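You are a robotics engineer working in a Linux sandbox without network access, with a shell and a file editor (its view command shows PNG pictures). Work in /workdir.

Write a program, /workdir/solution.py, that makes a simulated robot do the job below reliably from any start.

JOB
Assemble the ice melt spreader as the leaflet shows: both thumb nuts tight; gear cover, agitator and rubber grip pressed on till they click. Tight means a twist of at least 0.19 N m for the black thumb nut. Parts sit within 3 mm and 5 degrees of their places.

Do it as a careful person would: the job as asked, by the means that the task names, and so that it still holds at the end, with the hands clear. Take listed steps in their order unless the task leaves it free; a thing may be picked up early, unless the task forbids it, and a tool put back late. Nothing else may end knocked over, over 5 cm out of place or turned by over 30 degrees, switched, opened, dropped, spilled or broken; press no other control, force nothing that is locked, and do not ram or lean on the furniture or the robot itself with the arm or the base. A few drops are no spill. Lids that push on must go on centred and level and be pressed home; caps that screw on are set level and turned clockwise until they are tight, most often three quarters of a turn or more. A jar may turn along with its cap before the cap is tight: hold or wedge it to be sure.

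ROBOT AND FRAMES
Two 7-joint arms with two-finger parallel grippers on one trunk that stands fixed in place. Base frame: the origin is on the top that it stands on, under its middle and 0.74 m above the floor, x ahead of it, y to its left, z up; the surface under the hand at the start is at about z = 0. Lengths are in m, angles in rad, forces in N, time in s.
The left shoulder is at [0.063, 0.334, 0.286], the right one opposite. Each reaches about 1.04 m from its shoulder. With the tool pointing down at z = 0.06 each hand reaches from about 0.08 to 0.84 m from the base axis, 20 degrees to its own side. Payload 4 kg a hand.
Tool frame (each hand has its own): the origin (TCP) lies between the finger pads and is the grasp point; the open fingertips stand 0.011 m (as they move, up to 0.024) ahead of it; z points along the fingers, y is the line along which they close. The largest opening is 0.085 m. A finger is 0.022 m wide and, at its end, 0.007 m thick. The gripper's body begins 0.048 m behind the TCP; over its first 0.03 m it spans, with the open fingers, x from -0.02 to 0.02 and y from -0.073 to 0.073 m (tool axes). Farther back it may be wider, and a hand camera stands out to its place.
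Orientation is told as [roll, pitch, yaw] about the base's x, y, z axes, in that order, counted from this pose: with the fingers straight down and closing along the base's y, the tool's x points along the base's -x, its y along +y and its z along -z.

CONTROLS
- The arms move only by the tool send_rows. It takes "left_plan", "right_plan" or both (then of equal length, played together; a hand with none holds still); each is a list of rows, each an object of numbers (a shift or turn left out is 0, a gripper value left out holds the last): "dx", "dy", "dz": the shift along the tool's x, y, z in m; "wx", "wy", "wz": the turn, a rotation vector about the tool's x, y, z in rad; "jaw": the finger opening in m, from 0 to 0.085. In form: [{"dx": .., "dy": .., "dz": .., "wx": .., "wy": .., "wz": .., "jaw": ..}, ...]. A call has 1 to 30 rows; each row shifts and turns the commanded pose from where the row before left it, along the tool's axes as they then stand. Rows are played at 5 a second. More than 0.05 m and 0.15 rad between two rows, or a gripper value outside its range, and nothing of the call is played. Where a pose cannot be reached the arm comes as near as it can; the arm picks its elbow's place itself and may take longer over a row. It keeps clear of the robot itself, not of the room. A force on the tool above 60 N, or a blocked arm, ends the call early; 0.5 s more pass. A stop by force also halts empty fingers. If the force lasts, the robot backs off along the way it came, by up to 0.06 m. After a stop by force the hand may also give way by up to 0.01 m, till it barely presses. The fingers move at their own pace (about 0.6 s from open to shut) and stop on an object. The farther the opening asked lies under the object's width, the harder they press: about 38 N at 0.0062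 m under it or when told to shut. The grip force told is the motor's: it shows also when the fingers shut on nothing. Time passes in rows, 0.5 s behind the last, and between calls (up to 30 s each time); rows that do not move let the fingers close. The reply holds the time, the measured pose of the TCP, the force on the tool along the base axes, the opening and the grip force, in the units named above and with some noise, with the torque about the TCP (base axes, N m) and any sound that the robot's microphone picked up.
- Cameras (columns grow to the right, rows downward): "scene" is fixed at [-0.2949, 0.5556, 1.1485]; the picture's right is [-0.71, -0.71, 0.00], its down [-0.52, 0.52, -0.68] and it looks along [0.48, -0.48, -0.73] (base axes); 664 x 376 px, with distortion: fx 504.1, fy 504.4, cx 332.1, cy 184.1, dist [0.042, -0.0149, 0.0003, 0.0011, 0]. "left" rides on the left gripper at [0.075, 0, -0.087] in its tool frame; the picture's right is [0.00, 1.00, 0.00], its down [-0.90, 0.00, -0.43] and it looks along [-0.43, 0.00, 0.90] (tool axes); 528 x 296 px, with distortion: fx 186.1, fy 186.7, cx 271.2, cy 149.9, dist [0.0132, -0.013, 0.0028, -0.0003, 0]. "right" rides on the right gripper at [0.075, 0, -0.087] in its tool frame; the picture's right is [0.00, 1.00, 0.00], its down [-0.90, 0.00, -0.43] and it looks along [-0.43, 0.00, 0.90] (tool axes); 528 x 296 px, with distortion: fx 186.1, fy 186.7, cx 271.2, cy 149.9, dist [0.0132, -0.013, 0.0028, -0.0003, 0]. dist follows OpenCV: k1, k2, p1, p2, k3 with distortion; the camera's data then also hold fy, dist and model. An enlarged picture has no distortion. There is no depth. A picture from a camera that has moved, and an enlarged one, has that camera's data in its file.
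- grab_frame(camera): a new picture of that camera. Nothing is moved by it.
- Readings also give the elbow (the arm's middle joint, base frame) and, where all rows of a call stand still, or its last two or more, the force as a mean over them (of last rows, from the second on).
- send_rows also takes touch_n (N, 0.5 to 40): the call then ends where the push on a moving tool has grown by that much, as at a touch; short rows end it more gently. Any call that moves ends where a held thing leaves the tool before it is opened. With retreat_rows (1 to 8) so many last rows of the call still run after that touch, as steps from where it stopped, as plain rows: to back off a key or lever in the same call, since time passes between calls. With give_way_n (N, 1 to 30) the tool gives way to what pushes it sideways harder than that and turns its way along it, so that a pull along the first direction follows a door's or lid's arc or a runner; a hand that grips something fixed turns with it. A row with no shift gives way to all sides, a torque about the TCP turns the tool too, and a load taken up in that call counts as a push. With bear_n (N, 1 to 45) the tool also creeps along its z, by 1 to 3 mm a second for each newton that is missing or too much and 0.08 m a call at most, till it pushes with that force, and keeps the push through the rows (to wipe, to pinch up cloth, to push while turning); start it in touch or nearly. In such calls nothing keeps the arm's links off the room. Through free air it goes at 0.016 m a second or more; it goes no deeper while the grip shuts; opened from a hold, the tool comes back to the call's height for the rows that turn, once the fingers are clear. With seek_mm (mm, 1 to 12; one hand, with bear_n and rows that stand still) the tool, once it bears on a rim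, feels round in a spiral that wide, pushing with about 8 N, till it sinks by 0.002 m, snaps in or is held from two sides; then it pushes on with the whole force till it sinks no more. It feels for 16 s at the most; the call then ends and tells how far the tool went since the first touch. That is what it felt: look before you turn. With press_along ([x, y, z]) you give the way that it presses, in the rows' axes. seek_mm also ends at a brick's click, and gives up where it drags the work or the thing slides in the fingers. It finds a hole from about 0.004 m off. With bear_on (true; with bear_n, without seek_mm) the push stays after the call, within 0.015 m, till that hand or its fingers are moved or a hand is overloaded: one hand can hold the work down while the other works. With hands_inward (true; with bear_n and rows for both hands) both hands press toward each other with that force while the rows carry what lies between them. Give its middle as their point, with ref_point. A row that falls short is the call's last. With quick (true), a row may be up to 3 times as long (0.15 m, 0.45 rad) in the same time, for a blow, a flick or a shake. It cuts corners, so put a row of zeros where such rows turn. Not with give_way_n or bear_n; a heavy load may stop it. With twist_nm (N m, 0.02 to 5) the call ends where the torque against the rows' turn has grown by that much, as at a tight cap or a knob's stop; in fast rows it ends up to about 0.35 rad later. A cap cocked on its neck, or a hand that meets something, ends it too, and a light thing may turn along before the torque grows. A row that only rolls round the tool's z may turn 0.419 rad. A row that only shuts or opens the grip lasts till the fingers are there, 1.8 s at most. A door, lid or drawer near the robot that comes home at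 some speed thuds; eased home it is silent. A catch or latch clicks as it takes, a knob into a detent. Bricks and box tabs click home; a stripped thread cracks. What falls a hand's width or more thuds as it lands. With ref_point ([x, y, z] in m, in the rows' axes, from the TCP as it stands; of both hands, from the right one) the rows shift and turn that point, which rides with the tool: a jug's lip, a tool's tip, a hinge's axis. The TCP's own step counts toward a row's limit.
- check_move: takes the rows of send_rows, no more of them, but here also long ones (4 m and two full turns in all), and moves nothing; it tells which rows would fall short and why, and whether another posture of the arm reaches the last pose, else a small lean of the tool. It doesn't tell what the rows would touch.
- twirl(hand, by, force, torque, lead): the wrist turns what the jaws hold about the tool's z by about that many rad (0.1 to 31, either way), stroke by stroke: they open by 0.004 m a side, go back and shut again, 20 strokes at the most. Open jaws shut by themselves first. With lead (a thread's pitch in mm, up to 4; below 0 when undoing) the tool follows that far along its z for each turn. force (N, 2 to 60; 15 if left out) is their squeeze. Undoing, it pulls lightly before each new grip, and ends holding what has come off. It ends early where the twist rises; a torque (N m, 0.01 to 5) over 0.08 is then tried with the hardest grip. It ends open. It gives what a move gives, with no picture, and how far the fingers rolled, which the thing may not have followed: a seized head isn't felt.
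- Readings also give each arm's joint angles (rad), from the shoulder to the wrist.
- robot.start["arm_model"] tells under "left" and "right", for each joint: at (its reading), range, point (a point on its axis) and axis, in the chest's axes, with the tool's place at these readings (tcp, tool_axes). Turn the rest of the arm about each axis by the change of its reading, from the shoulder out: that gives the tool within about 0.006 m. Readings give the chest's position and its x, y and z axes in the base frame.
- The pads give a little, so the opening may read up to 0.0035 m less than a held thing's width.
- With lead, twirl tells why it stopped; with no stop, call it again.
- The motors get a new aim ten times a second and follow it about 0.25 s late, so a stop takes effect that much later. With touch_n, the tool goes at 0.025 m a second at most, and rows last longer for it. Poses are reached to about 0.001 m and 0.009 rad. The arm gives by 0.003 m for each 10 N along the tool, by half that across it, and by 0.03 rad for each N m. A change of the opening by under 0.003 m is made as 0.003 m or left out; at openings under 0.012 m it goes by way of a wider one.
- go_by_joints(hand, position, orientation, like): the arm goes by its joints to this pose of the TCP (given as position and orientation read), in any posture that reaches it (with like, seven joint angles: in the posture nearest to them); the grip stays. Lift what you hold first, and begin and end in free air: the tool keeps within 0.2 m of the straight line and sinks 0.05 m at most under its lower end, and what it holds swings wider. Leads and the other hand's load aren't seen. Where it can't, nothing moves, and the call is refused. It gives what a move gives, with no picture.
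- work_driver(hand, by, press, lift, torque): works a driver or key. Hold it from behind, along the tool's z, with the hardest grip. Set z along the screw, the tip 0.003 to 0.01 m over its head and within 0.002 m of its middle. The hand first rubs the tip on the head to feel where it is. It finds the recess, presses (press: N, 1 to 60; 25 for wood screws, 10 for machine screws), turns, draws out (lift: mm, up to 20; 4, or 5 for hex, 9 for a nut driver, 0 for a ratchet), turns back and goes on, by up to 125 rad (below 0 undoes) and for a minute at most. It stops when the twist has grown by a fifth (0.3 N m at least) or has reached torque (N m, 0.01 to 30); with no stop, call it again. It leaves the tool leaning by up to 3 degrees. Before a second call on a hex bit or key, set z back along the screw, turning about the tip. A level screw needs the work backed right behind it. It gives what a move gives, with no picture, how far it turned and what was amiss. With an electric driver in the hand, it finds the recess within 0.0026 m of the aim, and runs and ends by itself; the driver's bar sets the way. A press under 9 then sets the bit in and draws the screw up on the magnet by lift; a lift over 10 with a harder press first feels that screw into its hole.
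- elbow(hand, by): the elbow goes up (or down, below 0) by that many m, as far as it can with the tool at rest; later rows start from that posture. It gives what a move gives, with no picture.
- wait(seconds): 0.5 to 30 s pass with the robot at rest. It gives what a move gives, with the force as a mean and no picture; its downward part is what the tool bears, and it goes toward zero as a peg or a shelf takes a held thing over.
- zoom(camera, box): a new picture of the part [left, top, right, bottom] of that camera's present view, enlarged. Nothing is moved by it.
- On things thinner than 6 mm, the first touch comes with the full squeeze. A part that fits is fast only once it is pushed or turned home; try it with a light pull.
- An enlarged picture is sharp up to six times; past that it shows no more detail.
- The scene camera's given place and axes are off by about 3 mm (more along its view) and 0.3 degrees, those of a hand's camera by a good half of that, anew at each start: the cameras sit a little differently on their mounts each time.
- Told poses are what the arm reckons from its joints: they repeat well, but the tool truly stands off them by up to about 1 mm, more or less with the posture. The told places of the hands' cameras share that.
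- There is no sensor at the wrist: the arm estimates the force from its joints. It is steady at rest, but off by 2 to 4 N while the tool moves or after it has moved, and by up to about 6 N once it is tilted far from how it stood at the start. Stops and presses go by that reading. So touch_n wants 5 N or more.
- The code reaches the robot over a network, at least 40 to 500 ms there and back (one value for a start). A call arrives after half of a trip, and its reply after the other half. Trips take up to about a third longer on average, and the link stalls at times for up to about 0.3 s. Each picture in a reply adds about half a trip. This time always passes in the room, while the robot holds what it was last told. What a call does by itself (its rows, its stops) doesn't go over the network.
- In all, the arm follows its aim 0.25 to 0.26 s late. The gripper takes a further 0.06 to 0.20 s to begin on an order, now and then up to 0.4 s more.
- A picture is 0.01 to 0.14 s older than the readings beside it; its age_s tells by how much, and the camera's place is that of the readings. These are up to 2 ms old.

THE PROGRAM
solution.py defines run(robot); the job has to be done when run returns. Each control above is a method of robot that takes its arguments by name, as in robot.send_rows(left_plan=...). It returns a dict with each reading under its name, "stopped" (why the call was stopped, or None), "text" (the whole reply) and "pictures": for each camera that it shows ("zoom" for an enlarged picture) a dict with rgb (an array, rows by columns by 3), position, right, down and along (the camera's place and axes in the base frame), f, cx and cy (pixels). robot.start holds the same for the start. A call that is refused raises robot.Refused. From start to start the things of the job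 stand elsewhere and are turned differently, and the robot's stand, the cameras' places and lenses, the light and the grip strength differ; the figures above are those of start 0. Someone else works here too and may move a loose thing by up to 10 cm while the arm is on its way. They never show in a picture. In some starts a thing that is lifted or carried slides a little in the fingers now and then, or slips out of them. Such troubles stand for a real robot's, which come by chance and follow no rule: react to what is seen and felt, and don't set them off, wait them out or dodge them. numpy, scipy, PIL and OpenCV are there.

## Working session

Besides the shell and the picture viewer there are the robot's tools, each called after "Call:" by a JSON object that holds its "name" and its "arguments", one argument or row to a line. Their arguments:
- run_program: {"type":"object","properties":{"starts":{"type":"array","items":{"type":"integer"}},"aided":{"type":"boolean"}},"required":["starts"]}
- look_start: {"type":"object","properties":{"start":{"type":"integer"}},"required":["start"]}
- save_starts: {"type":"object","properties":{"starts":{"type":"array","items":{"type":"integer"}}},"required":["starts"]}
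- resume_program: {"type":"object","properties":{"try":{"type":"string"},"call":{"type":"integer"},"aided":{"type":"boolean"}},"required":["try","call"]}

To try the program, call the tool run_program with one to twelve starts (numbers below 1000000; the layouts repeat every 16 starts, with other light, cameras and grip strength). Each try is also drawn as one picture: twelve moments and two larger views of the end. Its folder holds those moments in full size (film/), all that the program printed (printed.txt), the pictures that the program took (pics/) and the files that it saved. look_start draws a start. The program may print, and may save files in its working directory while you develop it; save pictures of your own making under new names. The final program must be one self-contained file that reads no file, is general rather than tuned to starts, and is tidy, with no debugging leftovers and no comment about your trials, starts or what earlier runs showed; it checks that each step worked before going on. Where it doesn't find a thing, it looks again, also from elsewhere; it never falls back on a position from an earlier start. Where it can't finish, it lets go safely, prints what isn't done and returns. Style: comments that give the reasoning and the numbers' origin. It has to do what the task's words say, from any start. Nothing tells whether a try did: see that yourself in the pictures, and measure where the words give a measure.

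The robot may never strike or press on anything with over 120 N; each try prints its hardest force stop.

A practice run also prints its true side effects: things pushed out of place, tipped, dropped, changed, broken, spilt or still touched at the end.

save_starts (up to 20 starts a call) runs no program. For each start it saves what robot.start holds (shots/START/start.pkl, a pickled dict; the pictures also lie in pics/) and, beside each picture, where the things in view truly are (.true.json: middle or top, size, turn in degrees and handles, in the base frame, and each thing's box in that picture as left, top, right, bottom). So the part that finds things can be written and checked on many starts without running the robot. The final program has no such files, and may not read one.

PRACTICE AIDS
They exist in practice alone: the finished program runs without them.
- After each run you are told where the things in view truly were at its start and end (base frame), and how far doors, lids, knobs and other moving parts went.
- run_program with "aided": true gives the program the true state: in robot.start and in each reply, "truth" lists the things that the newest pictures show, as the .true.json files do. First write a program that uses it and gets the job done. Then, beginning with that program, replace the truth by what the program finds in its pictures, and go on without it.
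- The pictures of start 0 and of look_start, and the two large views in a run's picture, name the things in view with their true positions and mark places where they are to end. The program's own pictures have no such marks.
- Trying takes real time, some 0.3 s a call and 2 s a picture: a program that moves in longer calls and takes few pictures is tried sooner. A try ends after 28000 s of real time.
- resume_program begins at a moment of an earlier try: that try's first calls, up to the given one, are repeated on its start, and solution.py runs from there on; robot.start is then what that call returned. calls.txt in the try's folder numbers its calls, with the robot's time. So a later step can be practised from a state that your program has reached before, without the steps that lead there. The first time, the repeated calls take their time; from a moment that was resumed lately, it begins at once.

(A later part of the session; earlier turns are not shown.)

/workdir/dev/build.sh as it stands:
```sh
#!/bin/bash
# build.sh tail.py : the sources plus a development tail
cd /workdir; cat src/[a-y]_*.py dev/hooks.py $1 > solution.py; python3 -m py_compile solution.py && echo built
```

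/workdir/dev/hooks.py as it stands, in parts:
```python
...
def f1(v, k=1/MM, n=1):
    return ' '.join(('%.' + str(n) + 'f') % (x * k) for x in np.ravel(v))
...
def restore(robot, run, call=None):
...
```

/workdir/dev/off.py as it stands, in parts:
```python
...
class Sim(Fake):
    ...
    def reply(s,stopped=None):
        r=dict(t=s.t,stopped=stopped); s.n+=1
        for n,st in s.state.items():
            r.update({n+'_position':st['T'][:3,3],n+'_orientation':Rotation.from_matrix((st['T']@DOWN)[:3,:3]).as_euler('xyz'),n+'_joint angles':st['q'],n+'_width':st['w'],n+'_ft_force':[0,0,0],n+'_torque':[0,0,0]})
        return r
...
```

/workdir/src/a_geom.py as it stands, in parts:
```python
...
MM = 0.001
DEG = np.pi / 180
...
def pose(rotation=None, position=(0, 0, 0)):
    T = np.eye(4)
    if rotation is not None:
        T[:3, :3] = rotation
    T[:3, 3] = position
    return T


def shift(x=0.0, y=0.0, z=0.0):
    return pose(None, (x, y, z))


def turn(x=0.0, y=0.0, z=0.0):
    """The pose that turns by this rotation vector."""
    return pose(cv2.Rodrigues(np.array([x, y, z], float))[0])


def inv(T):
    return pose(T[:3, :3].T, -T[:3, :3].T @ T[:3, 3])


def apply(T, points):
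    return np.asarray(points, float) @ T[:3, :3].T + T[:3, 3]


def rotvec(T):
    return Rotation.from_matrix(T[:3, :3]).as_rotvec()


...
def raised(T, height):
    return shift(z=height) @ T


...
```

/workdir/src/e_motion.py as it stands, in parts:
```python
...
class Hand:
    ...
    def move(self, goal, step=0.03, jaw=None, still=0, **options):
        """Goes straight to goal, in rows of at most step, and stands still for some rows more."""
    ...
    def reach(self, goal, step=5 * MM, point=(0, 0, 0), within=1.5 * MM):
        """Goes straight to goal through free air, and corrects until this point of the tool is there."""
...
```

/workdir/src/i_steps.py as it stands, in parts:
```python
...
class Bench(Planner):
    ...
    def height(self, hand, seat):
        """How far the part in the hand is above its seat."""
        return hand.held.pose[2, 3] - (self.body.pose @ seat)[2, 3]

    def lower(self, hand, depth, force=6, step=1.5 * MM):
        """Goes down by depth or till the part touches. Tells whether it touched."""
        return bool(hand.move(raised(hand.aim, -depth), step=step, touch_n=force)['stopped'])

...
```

```bash
cd /workdir && cat > dev/tail7.py <<'EOF'

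def run(robot):
    b = restore(robot, RUN[round(robot.start['t'])])
    hand = b.busy; part = hand.held; seat = part.seat
    G = b.body.pose @ seat; B = b.body.pose[:3, :3]
    def wrench(): return np.r_[hand.force, hand.reply[hand.name + '_torque']]
    rng = np.random.default_rng(1)
    for trial in range(4):
        aside = np.zeros(3) if trial == 0 else np.r_[rng.normal(0, 0.6 * MM, 2), 0]; out = []
        for attempt in range(10):
            goal = shift(*aside) @ raised(G, 10 * MM) @ turn(z=(0, 0, 0, 0.4, -0.4, 0.4, -0.4, 0.8, -0.8, 0)[attempt] * DEG)
            hand.reach(goal @ inv(hand.hold), step=3 * MM, point=hand.hold[:3, 3], within=0.3 * MM)
            idle = wrench()
            b.lower(hand, 8 * MM, step=0.8 * MM)
            hand.move(raised(hand.aim, -3 * MM), step=1 * MM, still=4)
            w = wrench() - idle; h = b.height(hand, seat)
            at = hand.tool[:3, 3] + np.array([-w[4], w[3], 0]) / max(w[2], 3)
            at = apply(inv(G), at)[:2] - (7 * MM, 0)
            now = ((part.pose - G)[:3, 3] @ B)[:2]
            out.append('(%s %.1f) h%.1f F%.0f at %s' % (f1(now), rotvec(part.pose @ inv(G))[2] / DEG, h / MM, w[2], f1(at, n=0)))
            if h < 4 * MM: break
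            aside = B[:, :2] @ (now + 0.45 * MM * np.sign(at) * (np.abs(at) > 12 * MM))
            hand.move(raised(hand.aim, 4 * MM), step=2 * MM)
        print(' | '.join(out))
        hand.move(raised(hand.aim, 9 * MM), step=2 * MM)
RUN = {255: '037_start307', 340: '037_start310', 605: '037_start306', 315: '037_start305', 446: '037_start301'}
EOF
dev/build.sh dev/tail7.py
```

```text
built
```

Call:
{"name": "resume_program", "arguments": {
  "try": "037_start310",
  "call": 208
}}

```text
start 310: the program ran to its end; ended at 499 s after 88 calls; force stops 0; side effects: spread cover is still touched; picture: runs/044_start310/film.png
truly, at the start (base frame, m): spreader body middle [0.341, 0.303, 0.061], turned -4.0 degrees; gear spindle middle [0.477, 0.43, 0.064], turned -100.0 degrees; gear crank middle [0.593, -0.037, 0.025], turned 82.0 degrees; spinner disc middle [0.301, 0.458, 0.011], turned 40.0 degrees; hopper deck middle [0.479, 0.574, 0.009], turned -114.0 degrees; flow disc middle [0.178, 0.39, 0.01], turned -130.0 degrees; hopper middle [0.559, -0.173, 0.04], turned -86.0 degrees; lump sieve middle [0.145, 0.028, 0.012], turned 26.0 degrees; gear cover middle [0.131, 0.547, 0.018], turned -100.0 degrees; black thumb nut middle [0.354, 0.102, 0.008], turned -63.0 degrees; black thumb nut middle [0.439, 0.16, 0.008], turned -57.0 degrees; agitator middle [0.283, 0.164, 0.009], turned 55.0 degrees; rubber grip middle [0.41, -0.008, 0.015], turned 111.0 degrees; crank rest middle [0.51, 0.053, 0.027], turned -90.0 degrees; spindle holder middle [0.477, 0.43, 0.008], turned -100.0 degrees; spreader leaflet middle [0.661, 0.266, 0.133], turned -88.0 degrees
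truly, at the end (base frame, m): spreader body middle [0.341, 0.303, 0.061], turned -4.0 degrees; gear spindle middle [0.368, 0.301, 0.084], turned -124.0 degrees; gear crank middle [0.428, 0.296, 0.038], turned -4.0 degrees; spinner disc middle [0.301, 0.458, 0.011], turned 40.0 degrees; hopper deck middle [0.479, 0.574, 0.009], turned -114.0 degrees; flow disc middle [0.178, 0.39, 0.01], turned -130.0 degrees; hopper middle [0.559, -0.173, 0.04], turned -86.0 degrees; lump sieve middle [0.145, 0.028, 0.012], turned 26.0 degrees; gear cover middle [0.374, 0.301, 0.075], turned -5.0 degrees; black thumb nut middle [0.354, 0.102, 0.008], turned -63.0 degrees; black thumb nut middle [0.439, 0.16, 0.008], turned -57.0 degrees; agitator middle [0.283, 0.164, 0.009], turned 55.0 degrees; rubber grip middle [0.41, -0.008, 0.015], turned 111.0 degrees; spindle holder middle [0.477, 0.43, 0.008], turned -100.0 degrees; spreader leaflet middle [0.661, 0.266, 0.133], turned -88.0 degrees; crank rest middle [0.51, 0.053, 0.027], turned -90.0 degrees
(-0.0 -0.9 -0.0) h5.7 F10 at 6 24 | (-0.1 -0.8 -0.1) h5.8 F8 at 24 26 | (0.1 -0.2 -0.1) h1.0 F7 at 24 -12
(0.0 0.7 -0.2) h5.9 F9 at 10 -13 | (0.3 -0.0 0.0) h5.4 F9 at -33 3 | (-0.2 -0.1 -0.0) h1.0 F8 at 7 -2
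(0.1 -1.2 0.0) h5.6 F11 at -32 26 | (-0.2 -0.8 0.1) h5.6 F10 at 1 34 | (-0.4 -0.4 -0.1) h6.1 F9 at 34 -23 | (0.1 -1.1 0.6) h5.6 F11 at -23 26 | (-0.5 -1.0 -0.3) h5.8 F10 at 22 -7 | (0.1 -1.5 0.3) h5.7 F8 at -13 30 | (-0.3 -1.1 -0.2) h5.6 F10 at 26 34 | (0.1 -0.7 0.6) h1.1 F10 at 17 -14
(0.1 -0.1 0.2) h1.1 F10 at 9 6
```

Call:
{"name": "resume_program", "arguments": {
  "try": "037_start306",
  "call": 383
}}

```text
start 306: the program ran to its end; ended at 1025 s after 244 calls; force stops 0; side effects: spread cover is still touched; picture: runs/045_start306/film.png
truly, at the start (base frame, m): spreader body middle [0.373, -0.178, 0.061], turned 136.0 degrees; gear spindle middle [0.338, 0.029, 0.064], turned -47.0 degrees; gear crank middle [0.445, -0.347, 0.025], turned 31.0 degrees; spinner disc middle [0.071, 0.172, 0.011], turned -86.0 degrees; hopper deck middle [0.218, 0.238, 0.009], turned 158.0 degrees; flow disc middle [0.075, -0.097, 0.01], turned -39.0 degrees; hopper middle [0.688, -0.429, 0.04], turned 83.0 degrees; lump sieve middle [0.49, -0.629, 0.012], turned 161.0 degrees; gear cover middle [0.217, -0.021, 0.018], turned 88.0 degrees; black thumb nut middle [0.099, -0.189, 0.008], turned 57.0 degrees; black thumb nut middle [0.142, -0.063, 0.008], turned 25.0 degrees; agitator middle [0.369, -0.409, 0.009], turned -137.0 degrees; rubber grip middle [0.219, -0.361, 0.015], turned 9.0 degrees; spreader leaflet middle [0.526, 0.064, 0.133], turned -47.0 degrees; spindle holder middle [0.338, 0.029, 0.008], turned -47.0 degrees; crank rest middle [0.606, -0.238, 0.027], turned -45.0 degrees
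truly, at the end (base frame, m): spreader body middle [0.373, -0.178, 0.061], turned 136.0 degrees; gear spindle middle [0.358, -0.161, 0.084], turned 136.0 degrees; gear crank middle [0.312, -0.117, 0.038], turned 135.0 degrees; spinner disc middle [0.071, 0.172, 0.011], turned -86.0 degrees; hopper deck middle [0.218, 0.238, 0.009], turned 158.0 degrees; flow disc middle [0.075, -0.097, 0.01], turned -39.0 degrees; hopper middle [0.688, -0.429, 0.04], turned 83.0 degrees; lump sieve middle [0.49, -0.629, 0.012], turned 161.0 degrees; gear cover middle [0.354, -0.156, 0.084], turned 136.0 degrees; black thumb nut middle [0.099, -0.189, 0.008], turned 57.0 degrees; black thumb nut middle [0.142, -0.063, 0.008], turned 25.0 degrees; agitator middle [0.369, -0.409, 0.009], turned -137.0 degrees; rubber grip middle [0.219, -0.361, 0.015], turned 9.0 degrees; spindle holder middle [0.337, 0.029, 0.008], turned -47.0 degrees; spreader leaflet middle [0.526, 0.064, 0.133], turned -47.0 degrees; crank rest middle [0.606, -0.238, 0.027], turned -45.0 degrees
(-0.1 0.0 -0.4) h8.1 F8 at -30 -27 | (-0.5 -0.8 0.2) h8.4 F9 at -31 -21 | (-1.4 -1.0 0.2) h7.1 F9 at -52 15 | (-2.1 -0.8 0.2) h7.0 F8 at -28 35 | (-3.0 -0.2 -0.5) h5.9 F9 at 37 -6 | (-2.6 -0.4 0.3) h6.3 F8 at 16 -4 | (-2.4 -0.7 -0.3) h6.1 F8 at 19 -38 | (-1.8 -1.5 0.5) h6.8 F9 at -0 28 | (-2.6 -1.1 -0.4) h7.0 F7 at -1 22 | (-2.2 -0.5 -0.2) h5.6 F8 at 5 -23
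(0.4 -0.4 0.1) h8.1 F9 at -35 -32 | (-0.0 -1.5 0.3) h8.1 F8 at -33 -26 | (-0.9 -2.0 0.2) h6.9 F8 at -16 17 | (-1.7 -1.7 0.6) h6.8 F9 at -34 -5 | (-2.7 -1.6 -0.7) h6.8 F10 at -4 11 | (-2.6 -1.5 0.3) h7.0 F8 at -37 26 | (-3.3 -1.1 -0.3) h6.7 F8 at -5 47 | (-3.3 -0.7 0.7) h6.9 F8 at -40 10 | (-3.8 -0.6 -0.6) h6.2 F8 at 23 -27 | (-3.6 -1.1 0.1) h6.6 F8 at -10 -2
(-1.0 0.8 0.1) h8.0 F9 at -33 -16 | (-1.7 0.9 0.0) h8.2 F8 at -14 -47 | (-2.0 0.5 0.0) h8.2 F8 at -9 -27 | (-2.2 -0.1 0.6) h5.6 F8 at 4 4 | (-2.2 0.0 -0.7) h6.1 F8 at 31 -29 | (-2.1 -0.3 0.5) h6.2 F8 at 22 -27 | (-1.7 -0.6 -0.2) h6.1 F8 at 42 -21 | (-1.3 -1.3 0.6) h6.7 F10 at -33 11 | (-1.6 -0.5 -0.7) h6.2 F8 at 41 -28 | (-0.7 -1.1 0.1) h6.7 F10 at -28 19
(0.3 -1.0 0.3) h8.1 F7 at -28 -31 | (-0.7 -1.8 0.3) h6.7 F6 at -21 29 | (-1.5 -1.0 0.3) h6.8 F8 at -24 21 | (-2.3 -0.5 0.4) h6.2 F5 at 63 -79 | (-2.2 -1.6 -0.5) h6.8 F8 at 11 4 | (-2.1 -1.7 0.4) h6.8 F9 at -14 23 | (-2.8 -0.7 -0.5) h5.8 F7 at 50 -16 | (-2.9 -1.2 0.7) h7.0 F10 at -13 -0 | (-4.0 -1.7 -0.9) h6.9 F8 at -40 4 | (-4.1 -2.0 0.1) h7.2 F8 at -72 16
```

```bash
cd /workdir && wc -l src/*.py dev/hooks.py && cat src/a_geom.py
```

```text
   249 src/a_geom.py
   146 src/b_parts.py
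   210 src/c_vision.py
   116 src/d_arm.py
   376 src/e_motion.py
   218 src/f_table.py
   228 src/g_search.py
   125 src/h_plan.py
   463 src/i_steps.py
   140 dev/hooks.py
  2271 total
import collections
import contextlib
import functools
import itertools
import operator

import cv2
import numpy as np
from scipy.sparse.csgraph import dijkstra
from scipy.spatial.distance import cdist
from scipy.spatial.transform import Rotation

MM = 0.001
DEG = np.pi / 180
UP = np.array([0.0, 0.0, 1.0])
FIRST = operator.itemgetter(0)


# ---------------------------------------------------------------- poses
# A pose is a 4 x 4 matrix; lengths are in metres unless they are marked MM.

def pose(rotation=None, position=(0, 0, 0)):
    T = np.eye(4)
    if rotation is not None:
        T[:3, :3] = rotation
    T[:3, 3] = position
    return T


def shift(x=0.0, y=0.0, z=0.0):
    return pose(None, (x, y, z))


def turn(x=0.0, y=0.0, z=0.0):
    """The pose that turns by this rotation vector."""
    return pose(cv2.Rodrigues(np.array([x, y, z], float))[0])


def inv(T):
    return pose(T[:3, :3].T, -T[:3, :3].T @ T[:3, 3])


def apply(T, points):
    return np.asarray(points, float) @ T[:3, :3].T + T[:3, 3]


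def rotvec(T):
    return Rotation.from_matrix(T[:3, :3]).as_rotvec()


def norm(v):
    return float(np.linalg.norm(v))


def unit(v):
    return v / (np.linalg.norm(v, axis=-1, keepdims=True) + 1e-12)


def wrap(angle, period=2 * np.pi):
    return (angle + period / 2) % period - period / 2


def heading(T):
    """The direction of a pose's x axis, seen from above."""
    return float(np.arctan2(T[1, 0], T[0, 0]))


def lean(T):
    """The angle between a pose's z axis and the vertical."""
    return float(np.arccos(np.clip(T[2, 2], -1, 1)))


def upright(x, y, yaw=0.0, z=0.0):
    return shift(x, y, z) @ turn(z=yaw)


def nudge(T, twist, frame):
    """T, shifted along and turned about the axes of frame (three shifts, three turns)."""
    return frame @ shift(*twist[:3]) @ turn(*twist[3:]) @ inv(frame) @ T


def raised(T, height):
    return shift(z=height) @ T


def spun(T, angle, centre):
    """T, turned about the vertical through centre."""
    return nudge(T, (0, 0, 0, 0, 0, angle), shift(*centre))


def between(A, B, share):
    """The pose that lies this share of the way from A to B."""
    T = A @ turn(*(share * rotvec(inv(A) @ B)))
    T[:3, 3] = A[:3, 3] + share * (B[:3, 3] - A[:3, 3])
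    return T


# ---------------------------------------------------------------- shapes

class Shape:
    """A rigid thing made of tubes along its z axis and of boxes, given in millimetres.

    The solids tell what the thing hides and what it fills; the edges are what is looked for
    in pictures."""

    def __init__(self, spacing=2.0):
        self.spacing = spacing
        self.tubes = np.zeros((0, 6))       # x, y, z0, z1, outer radius, inner radius
        self.boxes = np.zeros((0, 2, 3))    # lower and upper corner
        self.points = np.zeros((0, 3))
        self.tangents = np.zeros((0, 3))
        self.rounds = []                    # round walls, whose outline depends on the viewpoint
        self.tags = []  # DEV

    def _edge(self, points, tangents):
        self.points = np.vstack([self.points, points * MM])
        self.tangents = np.vstack([self.tangents, unit(tangents)])

    def _along(self, length):
        count = max(2, int(length / self.spacing))
        return (np.arange(count) + 0.5) / count

    def line(self, a, b):
        a, b = np.array(a, float), np.array(b, float)
        share = self._along(norm(b - a))[:, None]
        self._edge(a + share * (b - a), np.tile(b - a, (len(share), 1)))
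        self.tags += [('line', tuple(a), tuple(b))] * len(share)  # DEV
        return self

    def loop(self, x0, x1, y0, y1, z, trim=0.0):
        """A level rectangle of edges that leaves out its rounded corners."""
        for y in (y0, y1):
            self.line((x0 + trim, y, z), (x1 - trim, y, z))
        for x in (x0, x1):
            self.line((x, y0 + trim, z), (x, y1 - trim, z))
        return self

    def ring(self, r, z, at=(0, 0)):
        a = 2 * np.pi * self._along(max(2 * np.pi * r, 20 * self.spacing))
        c, s = np.cos(a), np.sin(a)
        self._edge(np.c_[at[0] + r * c, at[1] + r * s, z + 0 * a], np.c_[-s, c, 0 * a])
        self.tags += [('ring', r, z, at)] * len(a)  # DEV
        return self

    def tube(self, r, z0, z1, at=(0, 0), hole=0.0, top=None, wall=True):
        """A cylinder or, with another radius at the top, a cone; a cone is filled with slices."""
        top = r if top is None else top
        levels = np.linspace(0, 1, 2 + int(abs(top - r) / 3))
        for lo, hi in zip(levels, levels[1:]):
            outer = r + (top - r) * (lo if top > r else hi)
            inner = hole and hole + outer - r
            row = [*at, z0 + lo * (z1 - z0), z0 + hi * (z1 - z0), outer, inner]
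            self.tubes = np.vstack([self.tubes, np.array(row) * MM])
        if wall:
            self.rounds.append((np.array(at) * MM, z0 * MM, z1 * MM, r * MM, top * MM, self._along(z1 - z0)))
        return self

    def box(self, x0, x1, y0, y1, z0, z1):
        corners = np.sort([[x0, y0, z0], [x1, y1, z1]], axis=0) * MM
        self.boxes = np.concatenate([self.boxes, corners[None]])
        return self

    def edges(self, eye):
        """Edge points and their directions for a viewer at eye, all in the shape's own frame."""
        points, tangents = [self.points], [self.tangents]
        self.last_tags = list(self.tags)  # DEV
        for at, z0, z1, r0, r1, share in self.rounds:
            d = eye[:2] - at
            reach = r0 + (r1 - r0) * (eye[2] - z0) / (z1 - z0)
            if abs(reach) > 0.95 * norm(d):
                continue
            for side in (-1, 1):
                a = np.arctan2(d[1], d[0]) + side * np.arccos(reach / norm(d))
                out = np.array([np.cos(a), np.sin(a)])
                lo, hi = np.r_[at + r0 * out, z0], np.r_[at + r1 * out, z1]
                points.append(lo + share[:, None] * (hi - lo))
                tangents.append(np.tile(unit(hi - lo), (len(share), 1)))
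                self.last_tags += [('wall', round(r0 / MM, 2), round(z0 / MM, 1), round(z1 / MM, 1), tuple(np.round(at / MM, 1)))] * len(share)  # DEV
        return np.vstack(points), np.vstack(tangents)

    def hides(self, points, eye, grow=-0.4 * MM):
        """Which lines of sight from points to eye pass through the solids, grown by so much."""
        p, d = points[:, None, :], (eye - points)[:, None, :] + 1e-12
        hidden = np.zeros(len(points), bool)
        if len(self.boxes):
            a, b = (self.boxes[:, 0] - grow - p) / d, (self.boxes[:, 1] + grow - p) / d
            enter, leave = np.minimum(a, b).max(2), np.maximum(a, b).min(2)
            hidden |= (np.maximum(enter, 0) < np.minimum(leave, 1)).any(1)
        if len(self.tubes):
            x, y, z0, z1, outer, inner = self.tubes.T
            a, b = (z0 - grow - p[..., 2]) / d[..., 2], (z1 + grow - p[..., 2]) / d[..., 2]
            enter, leave = np.maximum(np.minimum(a, b), 0), np.minimum(np.maximum(a, b), 1)
            px, py, dx, dy = p[..., 0] - x, p[..., 1] - y, d[..., 0], d[..., 1]

            def radius(t):
                return np.hypot(px + t * dx, py + t * dy)

            nearest = np.clip(-(px * dx + py * dy) / (dx * dx + dy * dy), enter, leave)
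            farthest = np.maximum(radius(enter), radius(leave))
            hidden |= ((enter < leave) & (radius(nearest) < outer + grow)
                       & ((farthest > inner - grow) | (inner == 0))).any(1)
        return hidden

    def distance(self, points):
        """How far points lie from the solids (zero inside them)."""
        p = points[:, None, :]
        best = np.full(len(points), np.inf)
        if len(self.boxes):
            out = np.maximum(np.maximum(self.boxes[:, 0] - p, p - self.boxes[:, 1]), 0)
            best = np.sqrt((out * out).sum(2).min(1))
        if len(self.tubes):
            x, y, z0, z1, outer, inner = self.tubes.T
            r = np.hypot(p[..., 0] - x, p[..., 1] - y)
            across = np.maximum(np.maximum(r - outer, inner - r), 0)
            along = np.maximum(np.maximum(z0 - p[..., 2], p[..., 2] - z1), 0)
            best = np.minimum(best, np.hypot(across, along).min(1))
        return best

    def outline(self):
        """Some points spread over the shape's outside."""
        corners = [list(itertools.product(*box.T)) for box in self.boxes]
        a = np.arange(12) * np.pi / 6
        rims = [np.c_[x + r * np.cos(a), y + r * np.sin(a), z + 0 * a]
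                for x, y, z0, z1, r, _ in self.tubes for z in np.linspace(z0, z1, 2 + int((z1 - z0) / 0.02))]
        points = np.vstack(corners + rims)
        return points[np.unique(np.round(points / (8 * MM)), axis=0, return_index=True)[1]]


class Group:
    """Several shapes that are treated as one, each at its pose, which may also flatten it."""

    def __init__(self, members):
        self.members = [(shape, T, np.linalg.inv(T)) for shape, T in members]

    def edges(self, eye):
        found = [(shape.edges(apply(back, eye)), T) for shape, T, back in self.members]
        return np.vstack([apply(T, p) for (p, _), T in found]), np.vstack([t @ T[:3, :3].T for (_, t), T in found])

    def hides(self, points, eye, grow=-0.4 * MM):
        hidden = np.zeros(len(points), bool)
        for shape, _, back in self.members:
            hidden[~hidden] = shape.hides(apply(back, points[~hidden]), apply(back, eye), grow)
        return hidden

    def distance(self, points):
        return np.min([shape.distance(apply(back, points)) for shape, _, back in self.members], axis=0)

    def outline(self):
        return np.vstack([apply(T, shape.outline()) for shape, T, _ in self.members])
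```

```bash
cd /workdir && cat src/c_vision.py
```

```text
# ---------------------------------------------------------------- fitting shapes to pictures

EDGE_FLOOR = 0.008      # tone step per pixel that the cameras' grain alone does not reach
SURE = 0.5              # share of its edges that a shape must show to count as seen; chance gives up to 0.4


class Camera:
    """A pinhole camera (x right, y down, z ahead) with the shapes that ride in front of it."""

    def __init__(self, T, f, centre, size, screens=()):
        self.pose, self.f, self.screens = T, float(f), list(screens)
        self.centre, self.size = np.array(centre, float), np.array(size)

    @property
    def eye(self):
        return self.pose[:3, 3]

    def project(self, points):
        local = (points - self.eye) @ self.pose[:3, :3]
        return self.centre + self.f * local[..., :2] / np.maximum(local[..., 2:], 1e-3)

    def pixel(self, point):
        """The width of a pixel at this point."""
        return max((point - self.eye) @ self.pose[:3, 2], 0.02) / self.f

    def on_level(self, pixels, z):
        """Where the rays through pixels meet the level z."""
        rays = (np.atleast_2d(pixels) - self.centre) / self.f
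        rays = np.c_[rays, np.ones(len(rays))] @ self.pose[:3, :3].T
        return self.eye + rays * (z - self.eye[2]) / np.minimum(rays[:, 2:], -1e-3)

    def inside(self, pixels, border=3):
        return ((pixels >= border) & (pixels <= self.size - 1 - border)).all(-1)

    def clear(self, points, others=()):
        """Which points lie in the picture with neither the robot nor other things before them."""
        seen = self.inside(self.project(points))
        for shape, T in [*self.screens, *others]:
            back = inv(T)
            seen[seen] = ~shape.hides(apply(back, points[seen]), apply(back, self.eye), 0.7 * MM)
        return seen

    def edges(self, shape, T, others=()):
        """The shape's visible edge points (own frame), their pixels and their normals in the picture."""
        eye = apply(inv(T), self.eye)
        points, tangents = shape.edges(eye)
        world = apply(T, points)
        pixels = self.project(world)
        run = self.project(apply(T, points + 0.1 * MM * tangents)) - pixels
        # An edge that runs along the line of sight has no direction in the picture.
        seen = np.linalg.norm(run, axis=1) > 0.25 * 0.1 * MM / self.pixel(T[:3, 3])
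        seen &= self.clear(world, others)
        seen[seen] = ~shape.hides(points[seen], eye)
        self.last_tags = [t for t, s in zip(getattr(shape, 'last_tags', []), seen) if s]  # DEV
        run = unit(run[seen])
        return points[seen], pixels[seen], np.c_[-run[:, 1], run[:, 0]]


class View(Camera):
    """One picture without distortion, taken from the pose T or else from where the robot tells."""

    def __init__(self, picture, T=None, screens=()):
        if T is None:
            axes = np.array([picture['right'], picture['down'], picture['along']], float).T
            T = pose(Rotation.from_matrix(axes).as_matrix(), picture['position'])
        self.rgb = np.ascontiguousarray(picture['rgb'])
        # cx and cy count from a pixel's corner, OpenCV from its middle.
        cx, cy, f = picture['cx'] - 0.5, picture['cy'] - 0.5, picture['f']
        super().__init__(T, f, (cx, cy), self.rgb.shape[1::-1], screens)
        if 'dist' in picture:
            own, plain = (np.array([[f, 0, cx], [0, fy, cy], [0, 0, 1.0]]) for fy in (picture.get('fy', f), f))
            maps = cv2.initUndistortRectifyMap(own, np.array(picture['dist'], float), None, plain,
                                               self.rgb.shape[1::-1], cv2.CV_32FC1)
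            self.rgb = cv2.remap(self.rgb, *maps, cv2.INTER_LINEAR, borderMode=cv2.BORDER_REPLICATE)
        # The square root gives edges on black parts a fair weight beside those on bright ones.
        self.tone = cv2.GaussianBlur(np.sqrt(self.rgb.astype(np.float32) / 255), (0, 0), 0.8)
        self._slopes = {}

    def slopes(self, blur):
        """For eight directions, how much each pixel looks like an edge (0 to 1), spread by blur pixels."""
        blur = round(2 ** (round(2 * np.log2(max(blur, 0.7))) / 2), 2)
        if blur not in self._slopes:
            gx, gy = (cv2.Sobel(self.tone, -1, *order, scale=1 / 8) for order in ((1, 0), (0, 1)))
            maps = []
            for a in np.arange(8) * np.pi / 8:
                across = np.linalg.norm(gx * np.cos(a) + gy * np.sin(a), axis=2)
                lengthwise = np.linalg.norm(gy * np.cos(a) - gx * np.sin(a), axis=2)
                strength = np.maximum(across - 1.5 * lengthwise, 0).astype(np.float32)
                strength = strength / (strength + 2 * EDGE_FLOOR)
                maps.append(np.pad(cv2.GaussianBlur(strength, (0, 0), blur)[1:-1, 1:-1], 1))
            self._slopes[blur] = np.array(maps)
        return self._slopes[blur]

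    def nearest_edges(self, pixels, normals, reach):
        """Along each normal: the offset in pixels of the likeliest edge within reach, and its strength."""
        steps = np.arange(-np.ceil(2 * reach) - 2, np.ceil(2 * reach) + 3) / 2
        profile = 0
        for side in (-1.5, 0, 1.5):
            at = (pixels + side * normals[:, ::-1] * (1, -1))[:, None] + steps[:, None] * normals[:, None]
            profile = profile + cv2.remap(self.tone, at.astype(np.float32), None, cv2.INTER_LINEAR,
                                          borderMode=cv2.BORDER_REPLICATE) / 3
        slope = np.linalg.norm(profile[:, 2:] - profile[:, :-2], axis=2)
        before, here, after = slope[:, :-2], slope[:, 1:-1], slope[:, 2:]
        steps = steps[2:-2]
        merit = (here >= before) * (here > after) * here / (here + 3 * EDGE_FLOOR)
        merit = merit * np.exp(-(steps / reach) ** 2)
        best = np.arange(len(pixels)), merit.argmax(1)
        bend = np.minimum(before[best] - 2 * here[best] + after[best], -1e-6)
        offset = steps[best[1]] + np.clip(0.25 * (before[best] - after[best]) / bend, -0.25, 0.25)
        return offset, here[best] * (merit[best] > 0)


def twist_rows(view, world, normals, frame):
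    """How far each point moves along its normal in the picture for a small twist about frame."""
    local = (world - view.eye) @ view.pose[:3, :3]
    pull = np.c_[normals, -(normals * local[:, :2]).sum(1) / local[:, 2]] * view.f / local[:, 2:]
    pull = pull @ view.pose[:3, :3].T
    return np.c_[pull @ frame[:3, :3], np.cross(world - frame[:3, 3], pull) @ frame[:3, :3]]


def matches(view, shape, T, reach, others=()):
    """Edge points (base frame), normals, offsets to the edges found and weights, within reach metres."""
    points, pixels, normals = view.edges(shape, T, others)
    if len(points) == 0:
        return points, normals, np.zeros(0), np.zeros(0)
    reach = max(reach / view.pixel(T[:3, 3]), 1.5)
    offset, strength = view.nearest_edges(pixels, normals, reach)
    weight = (strength > EDGE_FLOOR) * strength / (strength + 3 * EDGE_FLOOR) / (1 + (2.5 * offset / reach) ** 2)
    return apply(T, points), normals, offset, weight


def trust(view, weight, T, reach):
    """Weights for a fit. Neighbouring edge points share their errors (bevels, shading), so a whole
    picture counts as some 25 measurements of 0.2 mm each, and as less while the match is rough."""
    return weight * 25 / (weight.sum() + 25) * (view.pixel(T[:3, 3]) / max(0.2 * MM, reach / 8)) ** 2


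def refine(views, shape, T, freedom, frame=None, others=(), reach=2 * MM):
    """The pose near T at which the shape's edges lie on those in the views.

    freedom tells how far the thing may be off in each of the six ways of frame (by default the
    base axes, set at the thing); 0 locks a way."""
    frame = shift(*T[:3, 3]) if frame is None else frame
    freedom = np.array(freedom, float)
    twist, start = np.zeros(6), T
    for step in np.geomspace(reach, min(reach, 0.6 * MM), 6).tolist() + [min(reach, 0.6 * MM)] * 2:
        lhs, rhs = np.eye(6), -twist
        for view in views:
            world, normals, offset, weight = matches(view, shape, T, step, others)
            rows = twist_rows(view, world, normals, frame) * freedom
            weight = trust(view, weight, T, step)
            lhs = lhs + rows.T @ (rows * weight[:, None])
            rhs = rhs + rows.T @ (offset * weight)
        twist = twist + np.linalg.solve(lhs, rhs)
        T = nudge(start, twist * freedom, frame)
    return T


def support(views, shape, T, others=()):
    """The share of the shape's visible edge points that have an edge right on them, and their number."""
    good = total = 0
    for view in views:
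        _, _, offset, weight = matches(view, shape, T, 1.0 * MM, others)
        good += np.sum((weight > 0) & (np.abs(offset) < max(1.0, 0.5 * MM / view.pixel(T[:3, 3]))))
        total += len(offset)
    return good / max(total, 1), total


def sweep(views, shape, guesses, shifts, step, others=(), keep=3):
    """The best few poses, with their scores, among all guesses tried with all shifts (spaced by step)."""
    found = []
    for T in guesses:
        score, count = np.zeros(len(shifts)), 0
        for view in views:
            points, _, normals = view.edges(shape, T, others)
            few = slice(None, None, 1 + len(points) // 250)
            points, normals = apply(T, points[few]), normals[few]
            way = np.round(np.arctan2(normals[:, 1], normals[:, 0]) / (np.pi / 8)).astype(int) % 8
            pixels = np.round(view.project(points[None] + shifts[:, None])).astype(int)
            pixels = np.clip(pixels, 0, view.size - 1)
            score += view.slopes(0.5 * step / view.pixel(T[:3, 3]))[way, pixels[..., 1], pixels[..., 0]].sum(1)
            count += len(points)
        found.append((score.max() / (count + 20), shift(*shifts[score.argmax()]) @ T))
    return sorted(found, key=FIRST, reverse=True)[:keep]


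def best_fit(views, shape, guesses, freedom, frame, others, reach=2 * MM):
    """The best of the guesses once refined, as (share of edges seen, pose). frame gives a pose's pivot."""
    found = []
    for guess in guesses:
        T = refine(views, shape, guess, freedom, frame(guess), others, reach)
        share, count = support(views, shape, T, others)
        found.append((share * count / (count + 5), T))
    return max(found, key=FIRST)


def locate(views, shape, T, freedom, frame, radius, spins=(0.0,), others=()):
    """The best fit within radius of T, turned by about one of the spins."""
    step = max(radius / 8, 1.5 * MM)
    found = sweep(views, shape, [spun(T, angle, frame(T)[:3, 3]) for angle in spins], grid(radius, step), step, others, 2)
    return best_fit(views, shape, [T] + [guess for _, guess in found], freedom, frame, others, max(step, 2 * MM))


def grid(radius, step, axes=np.eye(3)[:2]):
    """Shifts along the axes, spaced by step, within radius."""
    ticks = np.arange(-int(radius / step), int(radius / step) + 1) * step
    shifts = np.array(list(itertools.product(ticks, repeat=len(axes)))) @ np.array(axes)
    return shifts[np.linalg.norm(shifts, axis=1) <= radius * 1.001]
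```

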